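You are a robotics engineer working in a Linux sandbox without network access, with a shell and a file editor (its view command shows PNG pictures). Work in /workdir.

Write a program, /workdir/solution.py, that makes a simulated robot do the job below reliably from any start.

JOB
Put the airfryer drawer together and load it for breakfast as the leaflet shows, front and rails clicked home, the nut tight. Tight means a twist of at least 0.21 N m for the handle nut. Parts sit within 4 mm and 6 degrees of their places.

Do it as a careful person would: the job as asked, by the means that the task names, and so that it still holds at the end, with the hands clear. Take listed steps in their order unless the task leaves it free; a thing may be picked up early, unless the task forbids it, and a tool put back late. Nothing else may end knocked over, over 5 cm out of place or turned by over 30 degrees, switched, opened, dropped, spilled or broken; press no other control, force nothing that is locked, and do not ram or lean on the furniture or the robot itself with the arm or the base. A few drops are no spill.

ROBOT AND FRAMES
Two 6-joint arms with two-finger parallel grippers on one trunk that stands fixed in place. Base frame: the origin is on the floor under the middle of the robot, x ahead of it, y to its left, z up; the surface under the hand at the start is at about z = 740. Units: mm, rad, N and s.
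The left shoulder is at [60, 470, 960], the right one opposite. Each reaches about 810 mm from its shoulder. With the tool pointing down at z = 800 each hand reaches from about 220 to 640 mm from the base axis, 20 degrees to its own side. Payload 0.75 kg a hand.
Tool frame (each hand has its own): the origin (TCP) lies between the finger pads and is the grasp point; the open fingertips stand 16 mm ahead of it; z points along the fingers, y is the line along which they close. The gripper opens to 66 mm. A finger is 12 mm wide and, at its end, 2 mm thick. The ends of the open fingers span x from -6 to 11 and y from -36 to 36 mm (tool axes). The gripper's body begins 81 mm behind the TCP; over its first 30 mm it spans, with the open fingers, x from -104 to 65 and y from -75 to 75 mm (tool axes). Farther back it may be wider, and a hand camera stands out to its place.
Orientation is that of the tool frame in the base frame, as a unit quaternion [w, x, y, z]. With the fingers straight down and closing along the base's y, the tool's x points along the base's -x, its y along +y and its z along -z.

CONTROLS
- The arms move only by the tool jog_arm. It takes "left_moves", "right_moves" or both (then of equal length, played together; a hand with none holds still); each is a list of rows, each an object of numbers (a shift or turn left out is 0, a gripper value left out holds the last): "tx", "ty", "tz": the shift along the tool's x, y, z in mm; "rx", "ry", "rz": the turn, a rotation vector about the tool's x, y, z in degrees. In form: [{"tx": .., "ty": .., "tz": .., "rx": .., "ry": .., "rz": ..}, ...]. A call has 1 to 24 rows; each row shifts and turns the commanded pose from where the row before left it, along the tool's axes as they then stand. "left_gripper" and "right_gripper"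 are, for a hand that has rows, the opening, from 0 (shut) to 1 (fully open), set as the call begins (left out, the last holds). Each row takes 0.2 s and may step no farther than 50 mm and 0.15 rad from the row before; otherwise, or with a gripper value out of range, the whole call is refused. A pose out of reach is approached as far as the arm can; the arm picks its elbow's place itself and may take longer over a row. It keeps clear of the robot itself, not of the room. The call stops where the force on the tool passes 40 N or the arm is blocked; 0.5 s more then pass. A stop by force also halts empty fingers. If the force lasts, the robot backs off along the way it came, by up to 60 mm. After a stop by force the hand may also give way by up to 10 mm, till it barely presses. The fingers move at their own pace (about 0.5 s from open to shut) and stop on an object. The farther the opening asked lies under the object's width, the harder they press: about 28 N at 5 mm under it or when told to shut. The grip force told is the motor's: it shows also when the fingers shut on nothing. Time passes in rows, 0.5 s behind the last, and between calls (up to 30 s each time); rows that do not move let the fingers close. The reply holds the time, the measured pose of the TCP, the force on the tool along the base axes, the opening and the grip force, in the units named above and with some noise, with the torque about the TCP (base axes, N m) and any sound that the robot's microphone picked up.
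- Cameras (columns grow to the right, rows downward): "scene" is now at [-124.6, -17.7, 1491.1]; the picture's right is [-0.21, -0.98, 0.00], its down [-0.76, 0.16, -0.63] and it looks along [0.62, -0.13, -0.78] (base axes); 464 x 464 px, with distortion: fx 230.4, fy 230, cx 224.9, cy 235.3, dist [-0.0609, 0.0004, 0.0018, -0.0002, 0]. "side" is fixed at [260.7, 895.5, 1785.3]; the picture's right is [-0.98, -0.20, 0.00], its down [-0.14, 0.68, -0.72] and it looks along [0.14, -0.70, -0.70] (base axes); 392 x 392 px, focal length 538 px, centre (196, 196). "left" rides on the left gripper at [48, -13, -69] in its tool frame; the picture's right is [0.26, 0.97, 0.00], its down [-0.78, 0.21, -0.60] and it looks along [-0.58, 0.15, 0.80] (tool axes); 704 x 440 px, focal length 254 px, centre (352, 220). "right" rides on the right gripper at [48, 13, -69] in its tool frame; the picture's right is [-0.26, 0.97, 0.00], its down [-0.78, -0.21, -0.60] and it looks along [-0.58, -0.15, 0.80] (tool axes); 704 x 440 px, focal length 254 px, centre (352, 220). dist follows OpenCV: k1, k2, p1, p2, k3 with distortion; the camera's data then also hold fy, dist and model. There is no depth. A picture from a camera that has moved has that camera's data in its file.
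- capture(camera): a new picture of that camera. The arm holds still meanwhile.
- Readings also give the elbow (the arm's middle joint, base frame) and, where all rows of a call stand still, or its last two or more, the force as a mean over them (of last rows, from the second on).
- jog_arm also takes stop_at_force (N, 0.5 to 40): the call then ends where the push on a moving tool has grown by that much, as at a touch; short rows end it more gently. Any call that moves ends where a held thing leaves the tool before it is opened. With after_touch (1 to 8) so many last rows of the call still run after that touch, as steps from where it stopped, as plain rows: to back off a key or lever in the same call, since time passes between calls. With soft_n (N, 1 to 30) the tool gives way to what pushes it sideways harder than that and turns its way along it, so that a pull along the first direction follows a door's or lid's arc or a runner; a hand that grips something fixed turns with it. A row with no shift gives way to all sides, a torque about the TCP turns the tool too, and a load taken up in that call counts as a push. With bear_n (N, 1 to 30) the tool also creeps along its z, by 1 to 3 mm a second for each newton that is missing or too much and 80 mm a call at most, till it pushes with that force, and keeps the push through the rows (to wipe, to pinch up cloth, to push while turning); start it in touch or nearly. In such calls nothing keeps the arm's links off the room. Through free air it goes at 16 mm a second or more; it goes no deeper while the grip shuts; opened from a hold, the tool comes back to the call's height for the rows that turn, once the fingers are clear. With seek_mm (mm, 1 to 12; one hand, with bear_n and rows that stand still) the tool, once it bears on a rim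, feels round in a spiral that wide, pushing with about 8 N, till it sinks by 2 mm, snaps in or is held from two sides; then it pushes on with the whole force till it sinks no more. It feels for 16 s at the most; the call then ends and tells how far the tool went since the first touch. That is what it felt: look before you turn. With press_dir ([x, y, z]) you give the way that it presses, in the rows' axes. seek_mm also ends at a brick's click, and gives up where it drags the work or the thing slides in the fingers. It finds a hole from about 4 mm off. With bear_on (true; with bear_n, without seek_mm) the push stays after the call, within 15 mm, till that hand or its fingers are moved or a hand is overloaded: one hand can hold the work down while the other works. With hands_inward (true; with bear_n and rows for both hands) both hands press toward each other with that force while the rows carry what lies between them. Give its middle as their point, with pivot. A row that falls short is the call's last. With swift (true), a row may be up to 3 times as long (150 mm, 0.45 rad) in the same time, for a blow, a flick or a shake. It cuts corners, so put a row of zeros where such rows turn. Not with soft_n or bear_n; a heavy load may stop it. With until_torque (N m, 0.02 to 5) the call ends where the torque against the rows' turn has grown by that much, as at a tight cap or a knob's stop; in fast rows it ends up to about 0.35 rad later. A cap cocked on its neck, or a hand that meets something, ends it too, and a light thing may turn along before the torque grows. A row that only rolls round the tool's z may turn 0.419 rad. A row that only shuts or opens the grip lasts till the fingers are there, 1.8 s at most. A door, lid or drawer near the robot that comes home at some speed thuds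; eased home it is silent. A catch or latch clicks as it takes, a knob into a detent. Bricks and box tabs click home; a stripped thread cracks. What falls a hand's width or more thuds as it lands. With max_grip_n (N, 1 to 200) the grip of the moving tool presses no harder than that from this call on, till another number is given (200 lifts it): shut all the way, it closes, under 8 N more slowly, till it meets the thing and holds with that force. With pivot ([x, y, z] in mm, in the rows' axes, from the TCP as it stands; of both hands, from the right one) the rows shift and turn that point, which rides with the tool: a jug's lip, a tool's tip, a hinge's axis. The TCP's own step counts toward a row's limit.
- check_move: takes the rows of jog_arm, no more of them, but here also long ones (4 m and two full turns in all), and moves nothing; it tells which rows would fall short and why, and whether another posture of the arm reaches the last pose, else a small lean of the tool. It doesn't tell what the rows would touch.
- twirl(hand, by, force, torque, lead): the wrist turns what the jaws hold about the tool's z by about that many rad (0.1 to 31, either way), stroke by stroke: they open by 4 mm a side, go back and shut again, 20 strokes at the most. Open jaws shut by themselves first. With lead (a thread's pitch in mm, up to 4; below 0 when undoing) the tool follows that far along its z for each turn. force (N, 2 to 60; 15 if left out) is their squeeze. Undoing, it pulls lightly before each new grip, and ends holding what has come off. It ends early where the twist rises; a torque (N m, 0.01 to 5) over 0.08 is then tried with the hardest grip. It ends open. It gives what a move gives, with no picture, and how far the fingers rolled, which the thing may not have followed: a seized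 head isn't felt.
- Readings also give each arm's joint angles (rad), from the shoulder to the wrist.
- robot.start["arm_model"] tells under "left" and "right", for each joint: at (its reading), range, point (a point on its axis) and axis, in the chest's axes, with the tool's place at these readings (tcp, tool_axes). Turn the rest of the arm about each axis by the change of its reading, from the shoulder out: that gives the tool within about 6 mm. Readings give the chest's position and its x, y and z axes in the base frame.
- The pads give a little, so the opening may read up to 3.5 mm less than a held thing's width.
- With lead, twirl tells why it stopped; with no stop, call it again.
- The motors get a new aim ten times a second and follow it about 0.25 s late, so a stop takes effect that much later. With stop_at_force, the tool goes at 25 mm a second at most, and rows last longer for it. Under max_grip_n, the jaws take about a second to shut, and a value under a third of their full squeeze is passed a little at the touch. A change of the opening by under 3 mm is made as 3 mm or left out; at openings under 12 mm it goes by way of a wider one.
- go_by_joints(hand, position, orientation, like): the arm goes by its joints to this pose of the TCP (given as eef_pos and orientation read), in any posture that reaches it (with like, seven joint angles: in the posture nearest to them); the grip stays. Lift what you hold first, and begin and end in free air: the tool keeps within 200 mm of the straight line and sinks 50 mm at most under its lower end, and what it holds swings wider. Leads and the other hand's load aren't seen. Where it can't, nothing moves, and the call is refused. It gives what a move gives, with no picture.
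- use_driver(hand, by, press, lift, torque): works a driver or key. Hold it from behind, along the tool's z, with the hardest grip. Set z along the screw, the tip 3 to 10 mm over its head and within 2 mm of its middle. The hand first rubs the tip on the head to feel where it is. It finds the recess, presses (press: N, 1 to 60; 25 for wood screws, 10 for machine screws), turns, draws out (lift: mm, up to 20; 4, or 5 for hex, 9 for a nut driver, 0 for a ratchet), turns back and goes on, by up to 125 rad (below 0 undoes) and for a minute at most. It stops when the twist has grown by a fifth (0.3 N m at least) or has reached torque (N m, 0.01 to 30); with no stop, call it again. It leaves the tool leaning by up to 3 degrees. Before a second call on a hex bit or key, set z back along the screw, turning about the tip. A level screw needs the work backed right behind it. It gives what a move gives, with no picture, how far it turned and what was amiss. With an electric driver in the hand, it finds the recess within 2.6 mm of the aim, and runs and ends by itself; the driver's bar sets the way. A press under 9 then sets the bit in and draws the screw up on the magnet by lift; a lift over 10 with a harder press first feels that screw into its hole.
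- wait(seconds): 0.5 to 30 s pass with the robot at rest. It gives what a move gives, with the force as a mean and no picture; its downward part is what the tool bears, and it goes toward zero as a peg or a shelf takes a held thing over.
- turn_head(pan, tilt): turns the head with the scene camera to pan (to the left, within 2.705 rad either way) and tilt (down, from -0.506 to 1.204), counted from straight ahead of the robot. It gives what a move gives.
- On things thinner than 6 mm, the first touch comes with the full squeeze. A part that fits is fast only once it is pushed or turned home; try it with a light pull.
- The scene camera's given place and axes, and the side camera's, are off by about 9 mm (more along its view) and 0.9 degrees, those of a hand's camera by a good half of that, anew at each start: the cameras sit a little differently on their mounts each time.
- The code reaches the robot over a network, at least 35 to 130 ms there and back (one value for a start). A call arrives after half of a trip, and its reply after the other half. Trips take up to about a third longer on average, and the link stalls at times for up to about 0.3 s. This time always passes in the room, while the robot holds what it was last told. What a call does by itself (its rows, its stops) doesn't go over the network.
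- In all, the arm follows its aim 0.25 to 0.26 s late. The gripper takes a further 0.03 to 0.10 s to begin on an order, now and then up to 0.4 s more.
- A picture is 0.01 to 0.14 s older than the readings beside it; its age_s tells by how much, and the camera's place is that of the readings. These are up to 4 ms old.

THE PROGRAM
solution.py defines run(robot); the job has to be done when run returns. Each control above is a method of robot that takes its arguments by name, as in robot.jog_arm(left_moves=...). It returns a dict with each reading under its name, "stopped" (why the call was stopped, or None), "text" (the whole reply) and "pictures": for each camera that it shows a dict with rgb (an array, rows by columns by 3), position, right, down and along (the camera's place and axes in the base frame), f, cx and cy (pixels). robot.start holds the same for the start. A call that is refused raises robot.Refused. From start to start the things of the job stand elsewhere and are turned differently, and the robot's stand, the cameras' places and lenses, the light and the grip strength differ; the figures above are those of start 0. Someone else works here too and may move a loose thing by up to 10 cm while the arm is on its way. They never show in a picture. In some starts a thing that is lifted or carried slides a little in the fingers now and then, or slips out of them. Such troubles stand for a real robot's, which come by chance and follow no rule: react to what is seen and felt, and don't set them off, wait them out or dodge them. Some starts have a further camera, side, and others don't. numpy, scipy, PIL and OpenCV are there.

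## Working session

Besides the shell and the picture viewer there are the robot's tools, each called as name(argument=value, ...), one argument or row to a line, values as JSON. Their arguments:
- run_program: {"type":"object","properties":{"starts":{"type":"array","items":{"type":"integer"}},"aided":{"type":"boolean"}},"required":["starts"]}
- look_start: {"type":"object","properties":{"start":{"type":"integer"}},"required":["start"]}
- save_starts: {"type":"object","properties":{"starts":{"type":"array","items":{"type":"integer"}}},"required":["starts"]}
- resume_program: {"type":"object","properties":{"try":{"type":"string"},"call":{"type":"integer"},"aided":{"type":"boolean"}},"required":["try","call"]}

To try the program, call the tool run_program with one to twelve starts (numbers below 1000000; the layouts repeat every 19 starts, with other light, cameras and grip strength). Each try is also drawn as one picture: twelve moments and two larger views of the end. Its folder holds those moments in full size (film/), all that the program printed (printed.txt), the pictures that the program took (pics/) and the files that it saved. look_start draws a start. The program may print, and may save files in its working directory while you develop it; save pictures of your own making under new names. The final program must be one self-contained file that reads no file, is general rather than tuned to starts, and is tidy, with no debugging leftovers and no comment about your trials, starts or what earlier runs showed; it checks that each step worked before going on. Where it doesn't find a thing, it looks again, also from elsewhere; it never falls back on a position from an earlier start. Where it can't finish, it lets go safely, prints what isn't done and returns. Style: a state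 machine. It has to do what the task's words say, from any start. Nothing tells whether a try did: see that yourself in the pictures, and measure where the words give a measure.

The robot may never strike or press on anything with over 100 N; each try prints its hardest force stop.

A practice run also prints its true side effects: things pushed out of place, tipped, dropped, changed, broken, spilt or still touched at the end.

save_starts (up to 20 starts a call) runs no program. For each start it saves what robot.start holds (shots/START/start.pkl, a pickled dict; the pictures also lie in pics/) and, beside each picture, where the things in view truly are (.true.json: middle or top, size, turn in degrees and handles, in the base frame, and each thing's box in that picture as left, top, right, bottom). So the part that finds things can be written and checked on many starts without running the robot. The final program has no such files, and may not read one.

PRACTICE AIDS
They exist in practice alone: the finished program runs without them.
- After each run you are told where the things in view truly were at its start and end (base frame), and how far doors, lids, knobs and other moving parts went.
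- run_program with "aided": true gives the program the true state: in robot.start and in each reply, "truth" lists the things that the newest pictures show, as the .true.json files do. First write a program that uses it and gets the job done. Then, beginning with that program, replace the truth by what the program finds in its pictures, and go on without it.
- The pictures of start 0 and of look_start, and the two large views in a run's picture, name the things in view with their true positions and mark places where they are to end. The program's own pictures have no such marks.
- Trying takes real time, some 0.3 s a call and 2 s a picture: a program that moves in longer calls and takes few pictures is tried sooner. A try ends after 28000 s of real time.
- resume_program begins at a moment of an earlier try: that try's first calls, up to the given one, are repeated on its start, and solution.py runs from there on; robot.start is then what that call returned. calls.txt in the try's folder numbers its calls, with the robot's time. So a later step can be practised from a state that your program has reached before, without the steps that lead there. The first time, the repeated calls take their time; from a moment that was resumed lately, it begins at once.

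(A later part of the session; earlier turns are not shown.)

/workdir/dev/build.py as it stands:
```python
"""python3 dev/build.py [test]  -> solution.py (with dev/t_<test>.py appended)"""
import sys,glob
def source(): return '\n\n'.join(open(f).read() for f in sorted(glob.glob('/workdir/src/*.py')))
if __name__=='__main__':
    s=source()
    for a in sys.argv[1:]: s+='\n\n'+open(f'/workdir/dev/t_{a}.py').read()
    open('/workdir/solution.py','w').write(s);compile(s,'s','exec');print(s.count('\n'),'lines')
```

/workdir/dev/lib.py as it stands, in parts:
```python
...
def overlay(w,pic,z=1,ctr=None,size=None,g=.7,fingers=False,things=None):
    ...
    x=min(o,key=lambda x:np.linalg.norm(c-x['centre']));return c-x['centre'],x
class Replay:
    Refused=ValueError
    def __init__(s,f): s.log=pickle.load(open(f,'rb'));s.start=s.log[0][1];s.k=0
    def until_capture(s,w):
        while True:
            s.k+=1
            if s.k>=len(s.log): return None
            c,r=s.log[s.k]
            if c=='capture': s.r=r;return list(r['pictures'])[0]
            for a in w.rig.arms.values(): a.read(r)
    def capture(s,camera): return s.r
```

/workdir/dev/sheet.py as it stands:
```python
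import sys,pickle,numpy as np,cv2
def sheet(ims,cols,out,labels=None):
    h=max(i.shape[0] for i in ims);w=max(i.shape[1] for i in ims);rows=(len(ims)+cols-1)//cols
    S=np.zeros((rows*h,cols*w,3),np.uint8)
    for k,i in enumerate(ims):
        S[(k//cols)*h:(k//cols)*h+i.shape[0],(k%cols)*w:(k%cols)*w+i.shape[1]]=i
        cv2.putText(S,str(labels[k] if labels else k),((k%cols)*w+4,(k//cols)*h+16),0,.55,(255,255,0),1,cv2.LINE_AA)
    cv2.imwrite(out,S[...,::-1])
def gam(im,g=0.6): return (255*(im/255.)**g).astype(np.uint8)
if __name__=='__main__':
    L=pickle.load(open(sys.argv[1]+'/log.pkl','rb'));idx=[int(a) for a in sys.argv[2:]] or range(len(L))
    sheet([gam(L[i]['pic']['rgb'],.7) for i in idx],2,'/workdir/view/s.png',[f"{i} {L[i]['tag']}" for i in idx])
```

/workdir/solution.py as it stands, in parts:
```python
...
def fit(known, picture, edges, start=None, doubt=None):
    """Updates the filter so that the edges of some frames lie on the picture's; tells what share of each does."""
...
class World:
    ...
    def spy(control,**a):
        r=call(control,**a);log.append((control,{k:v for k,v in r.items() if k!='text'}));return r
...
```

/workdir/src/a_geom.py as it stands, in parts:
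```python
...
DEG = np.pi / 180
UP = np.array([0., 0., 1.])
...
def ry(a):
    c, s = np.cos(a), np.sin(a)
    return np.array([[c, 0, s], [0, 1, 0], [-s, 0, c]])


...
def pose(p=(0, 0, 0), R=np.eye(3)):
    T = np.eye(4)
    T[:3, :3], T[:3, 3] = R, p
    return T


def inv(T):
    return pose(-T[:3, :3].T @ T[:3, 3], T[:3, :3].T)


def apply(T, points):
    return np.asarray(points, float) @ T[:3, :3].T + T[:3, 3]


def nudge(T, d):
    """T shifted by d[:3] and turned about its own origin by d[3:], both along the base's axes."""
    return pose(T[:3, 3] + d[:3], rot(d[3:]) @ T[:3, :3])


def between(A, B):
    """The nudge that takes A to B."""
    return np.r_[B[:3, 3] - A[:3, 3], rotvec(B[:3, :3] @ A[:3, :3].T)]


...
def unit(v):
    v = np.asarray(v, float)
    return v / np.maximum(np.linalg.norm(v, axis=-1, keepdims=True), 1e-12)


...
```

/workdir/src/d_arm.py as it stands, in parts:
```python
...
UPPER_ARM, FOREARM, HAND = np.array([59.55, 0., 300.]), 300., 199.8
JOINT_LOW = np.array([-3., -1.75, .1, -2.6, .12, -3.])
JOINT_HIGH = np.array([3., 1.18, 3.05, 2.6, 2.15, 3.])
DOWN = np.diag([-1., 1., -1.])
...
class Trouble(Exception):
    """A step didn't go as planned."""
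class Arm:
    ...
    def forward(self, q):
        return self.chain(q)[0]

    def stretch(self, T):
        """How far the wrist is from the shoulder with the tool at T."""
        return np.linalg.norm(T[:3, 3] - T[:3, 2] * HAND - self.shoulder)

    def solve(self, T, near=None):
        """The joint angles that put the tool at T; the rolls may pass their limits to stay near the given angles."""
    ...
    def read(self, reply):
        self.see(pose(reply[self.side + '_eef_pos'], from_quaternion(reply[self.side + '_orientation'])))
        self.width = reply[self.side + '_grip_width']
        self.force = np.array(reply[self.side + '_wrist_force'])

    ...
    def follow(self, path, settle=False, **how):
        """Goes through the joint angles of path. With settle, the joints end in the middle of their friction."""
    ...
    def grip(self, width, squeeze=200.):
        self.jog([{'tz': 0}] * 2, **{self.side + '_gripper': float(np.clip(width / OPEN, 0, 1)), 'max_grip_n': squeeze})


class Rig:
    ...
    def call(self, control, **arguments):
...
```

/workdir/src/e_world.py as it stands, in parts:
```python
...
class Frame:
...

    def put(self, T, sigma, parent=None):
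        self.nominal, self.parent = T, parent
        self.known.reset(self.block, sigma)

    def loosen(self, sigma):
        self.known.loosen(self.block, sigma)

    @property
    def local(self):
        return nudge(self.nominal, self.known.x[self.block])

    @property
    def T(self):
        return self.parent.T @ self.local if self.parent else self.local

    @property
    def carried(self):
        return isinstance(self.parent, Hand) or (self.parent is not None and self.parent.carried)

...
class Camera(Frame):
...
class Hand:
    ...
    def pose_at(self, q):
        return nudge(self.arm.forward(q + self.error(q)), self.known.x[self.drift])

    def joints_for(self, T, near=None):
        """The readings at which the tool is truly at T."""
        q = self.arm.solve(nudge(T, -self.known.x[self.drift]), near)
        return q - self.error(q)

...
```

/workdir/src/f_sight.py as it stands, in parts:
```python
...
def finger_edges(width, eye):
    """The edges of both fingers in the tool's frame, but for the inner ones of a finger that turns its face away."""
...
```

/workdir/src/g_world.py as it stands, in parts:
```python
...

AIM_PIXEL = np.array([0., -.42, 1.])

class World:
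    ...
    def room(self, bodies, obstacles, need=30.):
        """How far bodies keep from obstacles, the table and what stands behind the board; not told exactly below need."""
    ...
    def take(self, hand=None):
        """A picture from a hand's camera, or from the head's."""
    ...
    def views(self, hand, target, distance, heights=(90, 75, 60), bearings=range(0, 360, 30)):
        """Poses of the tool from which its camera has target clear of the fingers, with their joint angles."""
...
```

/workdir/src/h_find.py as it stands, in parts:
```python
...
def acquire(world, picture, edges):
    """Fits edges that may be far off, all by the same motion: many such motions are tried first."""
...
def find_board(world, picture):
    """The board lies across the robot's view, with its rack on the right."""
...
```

View /workdir/view/s.png

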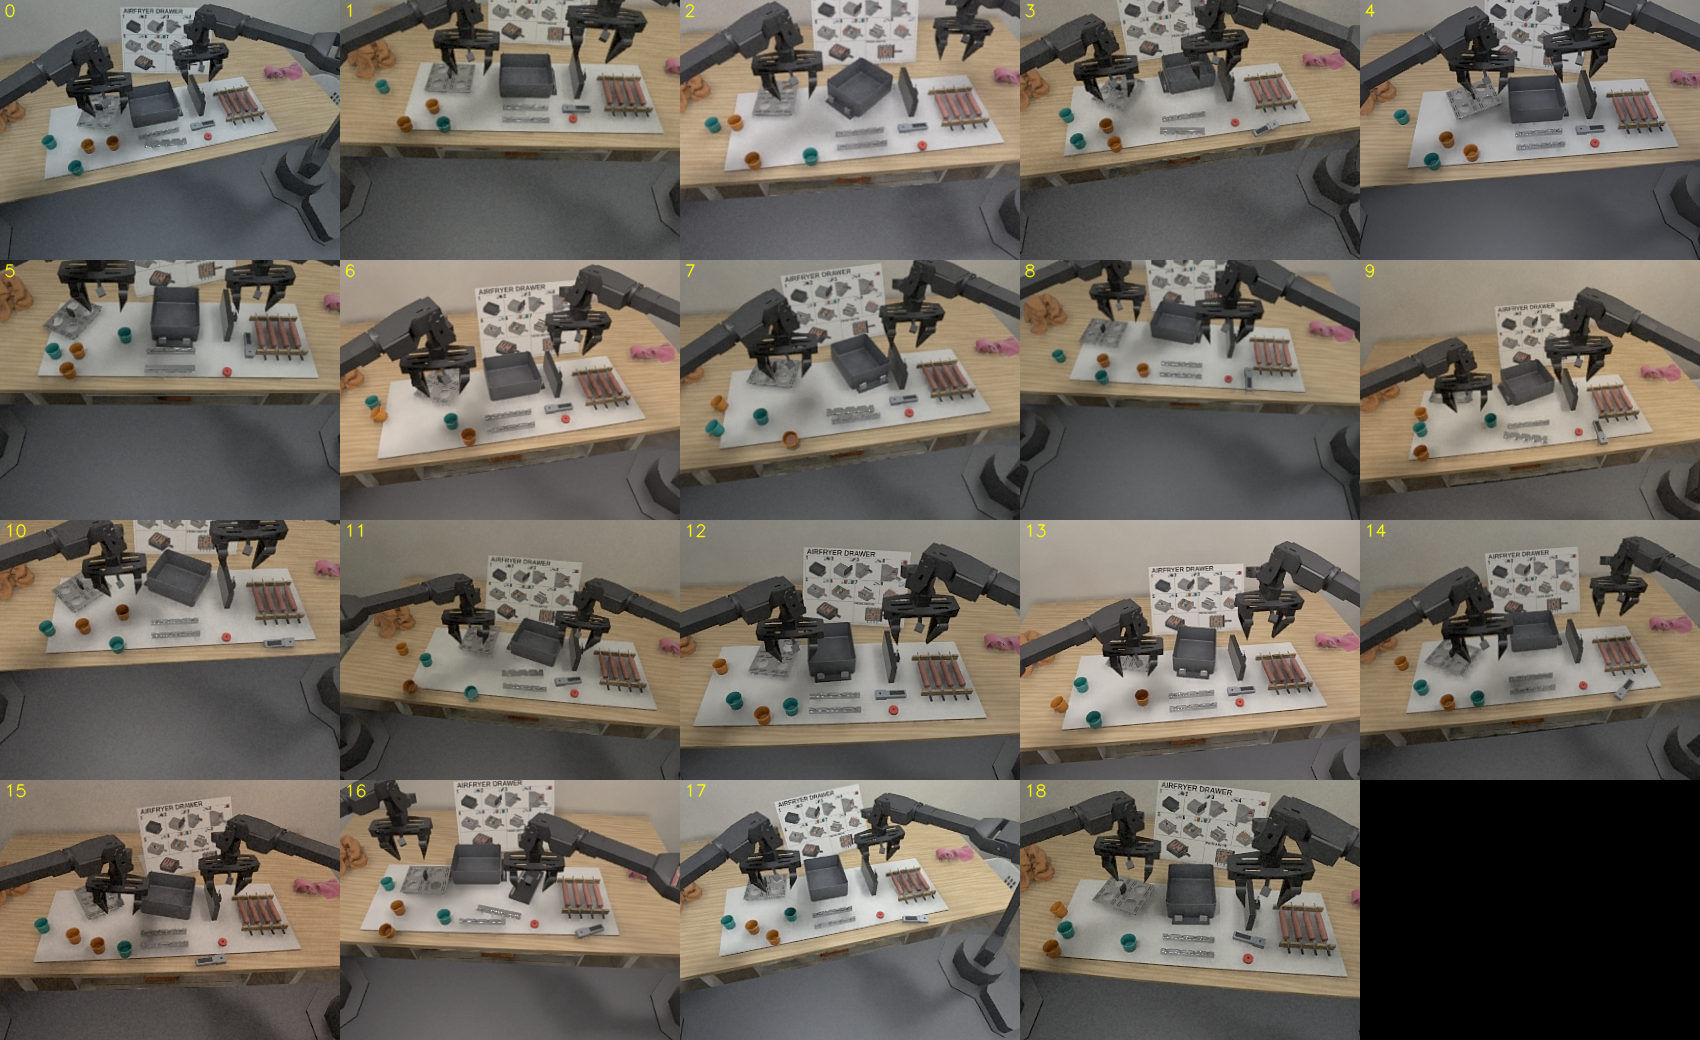

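```bash
cd /workdir; cat > src/i_move.py <<'E'
# ---------------------------------------------------------------- moving a hand among the things

def blend(A, B, t):
    return nudge(A, between(A, B) * t)


def lifted(T, height):
    return pose(height * UP) @ T


def apart(A, B):
    """How far two poses are apart, a turn counting as its way at 100 mm."""
    d = between(A, B)
    return max(np.linalg.norm(d[:3]), 100 * np.linalg.norm(d[3:]))


class Mover:
    """Takes one hand to true poses, and looks through its camera."""

    def __init__(self, world, hand):
        self.world, self.hand, self.arm = world, hand, hand.arm

    def bodies(self, T):
        """The hand and its load with the tool at T."""
        shift = T @ inv(self.hand.T)
        return self.hand.bodies(T) + [(thing.shape, shift @ thing.T) for thing in self.world.things if thing.rides_on(self.hand)]

    def joints(self, T):
        """The joint angles for T, which is first drawn toward the shoulder if it's too far away."""
        while self.arm.stretch(T) > 596:
            T = pose(2 * unit((self.arm.shoulder - apply(T, (0, 0, -HAND))) * [1, 1, .2])) @ T
        return self.hand.joints_for(T)

    def sampled(self, a, b, step):
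        n = int(max(apart(self.arm.forward(a), self.arm.forward(b)) / step, np.abs(b - a).max() * 150 / step)) + 1
        return list(np.linspace(a, b, n + 1)[1:])

    def route(self, goal, step):
        """A free way to the joint angles goal, as low as may be."""
        world, hand = self.world, self.hand
        obstacles = world.obstacles(hand=hand)
        ends = [hand.T, hand.pose_at(goal)]
        rooms = [world.room(self.bodies(T), obstacles) for T in ends]

        def free(q):
            T = hand.pose_at(q)
            need = min(20., *(room - 1 + .12 * apart(T, end) for room, end in zip(rooms, ends)))
            return world.room(self.bodies(T), obstacles, need) >= need

        low = min(T[2, 3] for T in ends)
        for height in (0, low + 35, low + 70, low + 110, low + 160, 1080):
            stops = [np.clip(self.arm.solve(self.arm.forward(self.joints(lifted(T, height - T[2, 3]))), q), JOINT_LOW, JOINT_HIGH)
                     if height > T[2, 3] else q for T, q in zip(ends, (self.arm.q, goal))]
            stops = [self.arm.q, *stops, goal]
            path = [q for a, b in zip(stops, stops[1:]) if a is not b for q in self.sampled(a, b, step) + [b]]
            if all(free(q) for q in path[::max(1, int(24 / step))]):
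                return path
        raise Trouble(f'the {self.arm.side} hand has no free way')

    def travel(self, T, q=None):
        """Goes to T through free air."""
        path = self.route(self.hand.joints_for(T) if q is None else q, 22. if self.hand.held else 36.)
        stopped = self.arm.follow(path, settle=True)
        if stopped:
            raise Trouble(f'the {self.arm.side} hand was stopped on its way: {stopped}')

    def line(self, goal, step):
        """The joint angles along a straight line from the tool's pose to goal."""
        start, path = self.hand.T, [self.arm.q]
        n = int(apart(start, goal) / step) + 1
        for k in range(1, n + 1):
            path.append(self.hand.joints_for(blend(start, goal, k / n), path[-1]))
        return path[1:]

    def glide(self, goal, step=10., settle=True, **how):
        """Goes straight to goal; tells why it was stopped, if it was."""
        return self.arm.follow(self.line(goal, step), settle=settle, **how)

    def come_to(self, goal, within=.7, tries=4):
        """Goes to a goal nearby until the readings agree with it."""
        for _ in range(tries):
            if apart(self.hand.T, goal) < within or self.glide(goal, 6.):
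                break
        return apart(self.hand.T, goal)

    def park(self):
        """Holds the hand up at its own side, out of the other's way."""
        T = pose((450, -430 * self.arm.sign, 1150), ry(-80 * DEG) @ DOWN)
        if apart(self.arm.forward(self.arm.q), T) > 40:
            self.travel(T, self.arm.solve(T))

    def face(self, target, distance, heights=(90, 75, 60), across=None):
        """Turns the camera on target, with the picture's width along the direction across if one is given."""
        world, hand = self.world, self.hand

        def cost(view):
            T, q, height = view
            wide = T[:3, :3] @ hand.camera.local[:3, 0]
            askew = 0 if across is None else 2 * np.arccos(min(1, abs(wide @ across)))
            return abs(heights[0] - height) / 25 + askew + .4 * abs(q[3]) + .25 * np.abs(q - self.arm.q).sum()

        obstacles = world.obstacles(hand=hand)
        for T, q, _ in sorted(world.views(hand, target, distance, heights), key=cost)[:40]:
            if world.room(self.bodies(T), obstacles, 20) >= 20:
                self.travel(T, q)
                return True
        return False
E
python3 - <<'E'
import re
p='/workdir/src/e_world.py';s=open(p).read()
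s=s.replace('''    @property
    def carried(self):
        return isinstance(self.parent, Hand) or (self.parent is not None and self.parent.carried)
''','''    def rides_on(self, other):
        return self.parent is other or (isinstance(self.parent, Frame) and self.parent.rides_on(other))

    @property
    def carried(self):
        return isinstance(self.parent, Hand) or (self.parent is not None and self.parent.carried)
''')
open(p,'w').write(s)
E
cat > dev/t_log.py <<'E'
import pickle,time,os
np.set_printoptions(precision=1,suppress=True,linewidth=170)
def snapshot(w):
    fr={}
    ids={id(h):s for s,h in w.hands.items()}
    alls=[w.board]+w.parts
    ids.update({id(t):k for k,t in enumerate(alls)})
    def enc(v):
        if id(v) in ids: return ('ref',ids[id(v)])
        if isinstance(v,(np.ndarray,float,int,bool,str,slice,np.floating,np.bool_,type(None))): return ('val',v.copy() if isinstance(v,np.ndarray) else v)
        return None
    def attrs(o): return {k:enc(v) for k,v in vars(o).items() if enc(v)}
    return dict(x=w.known.x.copy(),P=w.known.P.copy(),things=[attrs(t) for t in alls],hands={s:attrs(h) for s,h in w.hands.items()},
        arms={s:attrs(h.arm) for s,h in w.hands.items()},cams={s:attrs(h.camera) for s,h in w.hands.items()},scene=attrs(w.scene_camera) if w.scene_camera else None,world=attrs(w))
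def restore(w,S):
    alls=[w.board]+w.parts
    if S['scene']: w.scene_camera=Camera(w.known,np.eye(4),np.zeros(6))
    def put(o,d):
        for k,(t,v) in d.items(): setattr(o,k,(w.hands[v] if isinstance(v,str) else alls[v]) if t=='ref' else (v.copy() if isinstance(v,np.ndarray) else v))
    for t,d in zip(alls,S['things']): put(t,d)
    for s,h in w.hands.items(): put(h,S['hands'][s]);put(h.arm,S['arms'][s]);put(h.camera,S['cams'][s])
    if S['scene']: put(w.scene_camera,S['scene'])
    put(w,{k:v for k,v in S['world'].items() if k!='scene_camera'})
    w.known.x,w.known.P=S['x'].copy(),S['P'].copy()
class Spy:
    """Logs every call, with the state before it."""
    def __init__(s,w,first=0):
        s.w,s.n,s.call,s.f=w,first,w.rig.call,open('log.pk','wb');w.rig.call=s
        pickle.dump((first,'start',{},{k:v for k,v in w.rig.robot.start.items() if k!='pictures'},None),s.f)
    def __call__(s,control,**a):
        S=snapshot(s.w) if control=='capture' else None
        r=s.call(control,**a);s.n+=1
        q=dict(r)
        if control!='capture': q.pop('pictures',None)
        else:
            q['pictures']={k:dict(v,rgb=cv2.imencode('.png',np.asarray(v['rgb']))[1]) for k,v in r['pictures'].items()}
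            S['P']=S['P'].astype(np.float64)
        pickle.dump((s.n,control,a,q,S),s.f);s.f.flush();s.last=r
        if r.get('stopped') or r.get('sound'): print(f'   [{s.n}] {control}: {r.get("stopped")} {r.get("sound") or ""}')
        return r
    def mark(s,name):
        pickle.dump((s.n,snapshot(s.w)),open(f'state_{name}.pk','wb'));print(f'== {name} after call {s.n}, clock {s.last.get("clock") if s.n and hasattr(s,"last") else 0}')
E
cat > dev/t_collect.py <<'E'
def run(robot):
    w=World(robot);spy=Spy(w);M={s:Mover(w,h) for s,h in w.hands.items()}
    for m in M.values(): m.park()
    for m in M.values():
        h=m.hand
        for n,width in enumerate((66,30)):
            if n: m.arm.grip(width)
            pic=w.take(h);e={h:finger_edges(h.arm.width,h.camera.local[:3,3])}
            sup=acquire(w,pic,e) if n==0 else fit(w.known,pic,e)
        m.arm.grip(0)
        print(m.arm.side,sup[h],m.arm.width)
    pic=w.take();print('board',find_board(w,pic))
    for m in M.values():
        k=m.arm.sign
        for x,y,d in((130,-10,460),(330,-20,340),(90,-90,330),(90,90,360)):
            B=w.board.T;ok=m.face(apply(B,(k*x,y,10)),d,heights=(90,78,66,54),across=B[:3,0])
            w.take(m.hand)
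            if not ok: print('no view',k,x,y)
        m.park()
    print(spy.last.keys())
E
python3 dev/build.py log collect
```

```text
1397 lines
```

run_program(
  starts=[114],
  aided=true,
)

```text
start 114: the program ran to its end; ended at 73 s after 33 calls; force stops 0; side effects: none; picture: runs/011_start114/film.png
truly, at the start (base frame, mm): fryer pan middle [495.0, -111.0, 789.0], turned -90.0 degrees; drawer handle middle [365.0, -280.0, 757.0], turned -90.0 degrees; crisper plate middle [535.0, 117.0, 773.0], turned -19.0 degrees; teal egg mould middle [280.0, 211.0, 768.0], turned -127.0 degrees; orange egg mould middle [352.0, 76.0, 768.0], turned -170.0 degrees; orange egg mould middle [360.0, 167.0, 768.0], turned 88.0 degrees; teal egg mould middle [411.0, 311.0, 768.0], turned 70.0 degrees; sausage spit middle [436.0, -404.0, 763.0], turned -90.0 degrees; sausage spit middle [436.0, -444.0, 763.0], turned -90.0 degrees; sausage spit middle [436.0, -484.0, 763.0], turned -90.0 degrees; sausage spit middle [436.0, -524.0, 763.0], turned -90.0 degrees; drawer front middle [500.0, -304.0, 790.0], turned -90.0 degrees; handle nut middle [308.0, -280.0, 755.0], turned -90.0 degrees; notched rail middle [365.0, -100.0, 761.0], turned -90.0 degrees; notched rail middle [322.0, -116.0, 753.0], turned 82.0 degrees; white kitchen board middle [440.0, -120.0, 755.0], turned -90.0 degrees
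truly, at the end (base frame, mm): fryer pan middle [495.0, -111.0, 789.0], turned -90.0 degrees; drawer handle middle [365.0, -280.0, 757.0], turned -90.0 degrees; crisper plate middle [535.0, 117.0, 773.0], turned -19.0 degrees; teal egg mould middle [280.0, 211.0, 768.0], turned -127.0 degrees; orange egg mould middle [352.0, 76.0, 768.0], turned -170.0 degrees; orange egg mould middle [360.0, 167.0, 768.0], turned 88.0 degrees; teal egg mould middle [411.0, 311.0, 768.0], turned 70.0 degrees; sausage spit middle [436.0, -404.0, 763.0], turned -90.0 degrees; sausage spit middle [436.0, -444.0, 763.0], turned -90.0 degrees; sausage spit middle [436.0, -484.0, 763.0], turned -90.0 degrees; sausage spit middle [436.0, -524.0, 763.0], turned -90.0 degrees; drawer front middle [500.0, -304.0, 790.0], turned -90.0 degrees; handle nut middle [308.0, -280.0, 755.0], turned -90.0 degrees; notched rail middle [365.0, -100.0, 761.0], turned -90.0 degrees; notched rail middle [322.0, -116.0, 753.0], turned 82.0 degrees; orange t-shirt middle [634.0, 554.0, 775.0], its own corners (two of the hem, then the upper outer ends) [[693.0, 579.0, 741.0], [643.0, 532.0, 741.0], [528.0, 565.0, 741.0], [609.0, 593.0, 741.0]], the middle of its top edge [618.0, 575.0, 817.0], 17% lying open
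left 0.8613398444713909 0.0
right 0.8603413131920669 0.0
board 0.7695051218381923
dict_keys(['stopped', 'text', 'clock', 'left_eef_pos', 'left_orientation', 'left_wrist_force', 'left_wrist_torque', 'left_grip_width', 'left_grip_force', 'left_joint angles', 'left_elbow', 'right_eef_pos', 'right_orientation', 'right_wrist_force', 'right_wrist_torque', 'right_grip_width', 'right_grip_force', 'right_joint angles', 'right_elbow', "right joints allow a turn about the tool's z of", 'chest position', 'chest axes', 'head pan, tilt', 'truth', 'pictures'])
```

```bash
cd /workdir/dev; python3 - <<'E'
s=open('lib.py').read()
s=s[:s.index('class Replay')]+'''exec(open('/workdir/dev/t_log.py').read())
np.set_printoptions(precision=2,suppress=True,linewidth=170)
def folder(tag): return sorted(glob.glob(f'/workdir/runs/*{tag}'))[-1]
def load(tag):
    f=open(folder(tag)+'/log.pk','rb');L=[]
    while True:
        try: L.append(pickle.load(f))
        except Exception: return L
def truth_of(start):
    out={}
    for c in ('scene','side','left','right'):
        try: T=json.load(open(f'/workdir/shots/{start%19}/pics/000_{c}.true.json'))['things']
        except Exception: continue
        for t in T: out[t['name'],tuple(t['centre'])]=t
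    return list(out.values())
class Replay:
    Refused=ValueError
    def __init__(s,tag): s.log=load(tag);s.start=s.log[0][3];s.k=0
    def set(s,r): s.r=dict(r,pictures={k:dict(v,rgb=cv2.imdecode(v['rgb'],1)) for k,v in r['pictures'].items()});return list(r['pictures'])[0]
    def until_capture(s,w):
        while True:
            s.k+=1
            if s.k>=len(s.log): return None
            n,c,a,r,S=s.log[s.k]
            if c=='capture': return s.set(r)
            for a in w.rig.arms.values(): a.read(r)
    def capture(s,camera): return s.r
    def captures(s): return [e[0] for e in s.log if e[1]=='capture']
    def at(s,n):
        """World as it was before capture n, and that picture."""
        e=[e for e in s.log if e[0]==n and e[1]=='capture'][0];w=World(s);restore(w,e[4]);name=s.set(e[3])
        return w,w.take(w.hands.get(name))
'''
open('lib.py','w').write(s)
E
cat > tmp.py <<'E'
from lib import *
R=Replay('start114');ims=[]
for n in R.captures()[5:]:
    w,p=R.at(n);ims.append(overlay(w,p,.75))
sheet(ims,3,'/workdir/view/s.png')
E
python3 tmp.py
```

```text
(no output)
```

View /workdir/view/s.png

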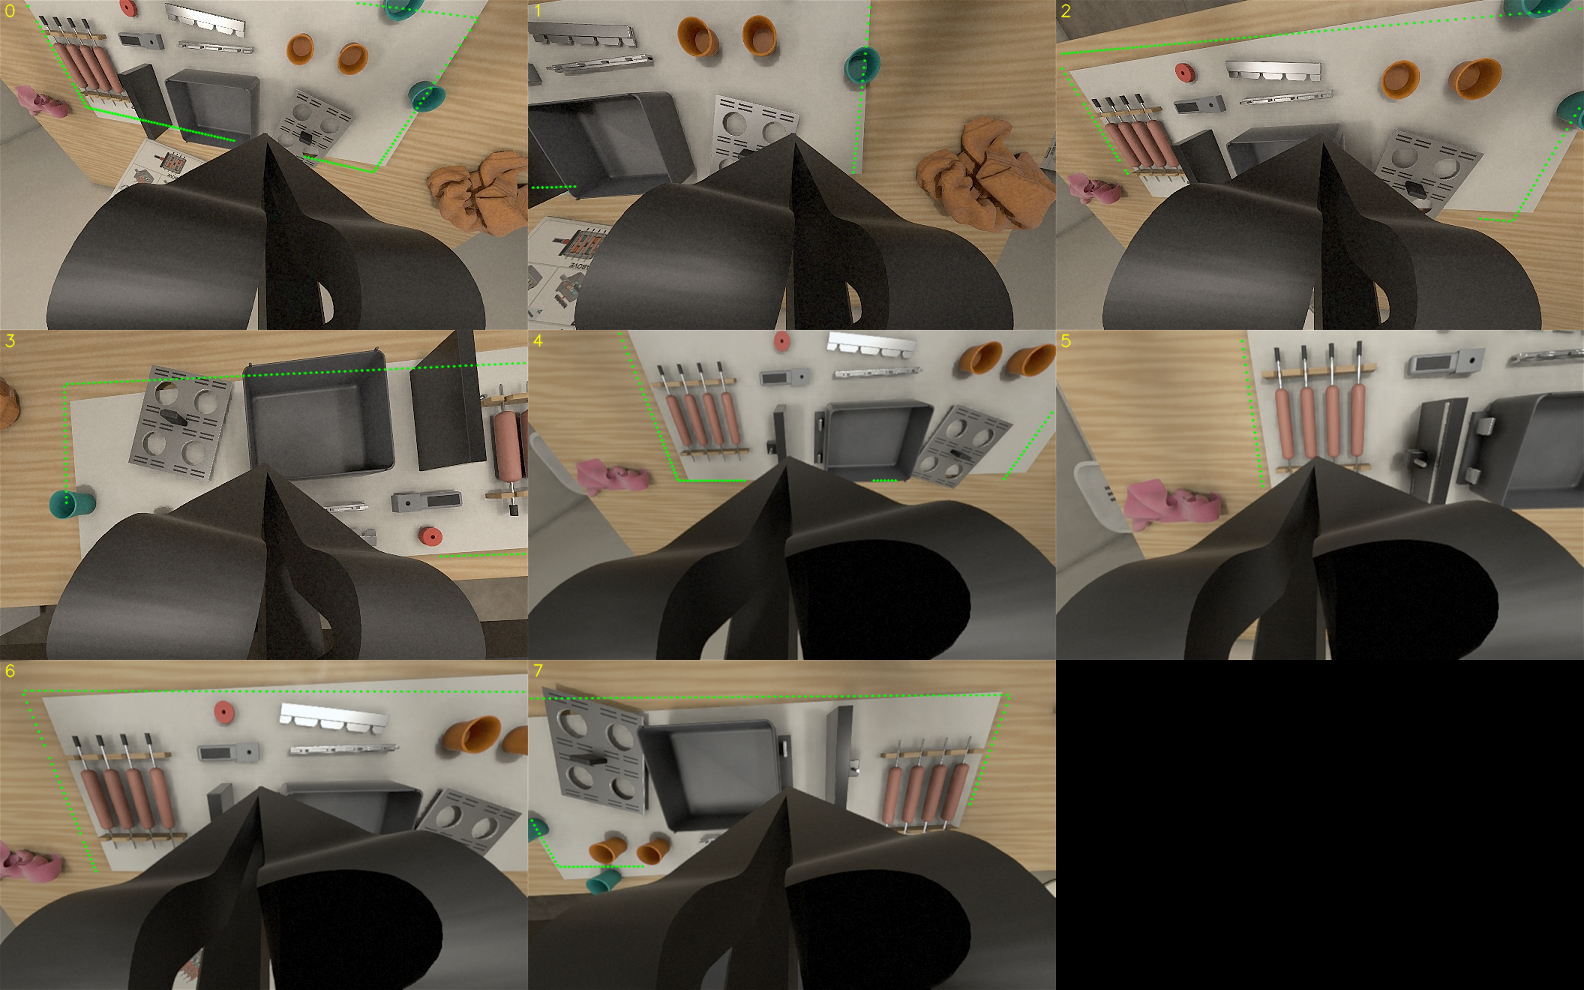

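```bash
cd /workdir; sed -i 's/AIM_PIXEL = np.array(\[0., -.42, 1.\])/AIM_PIXEL = np.array([0., -.3, 1.])/' src/g_world.py
sed -i 's/enumerate((66,30))/enumerate((30,66))/; s/if n: m.arm.grip(width)/m.arm.grip(width)/; /m.arm.grip(0)/d; s/    print(spy.last.keys())//; /print(m.arm.side,sup/d; s/print(.board.,find_board(w,pic))/find_board(w,pic)/' dev/t_collect.py; python3 dev/build.py log collect
```

```text
1395 lines
```

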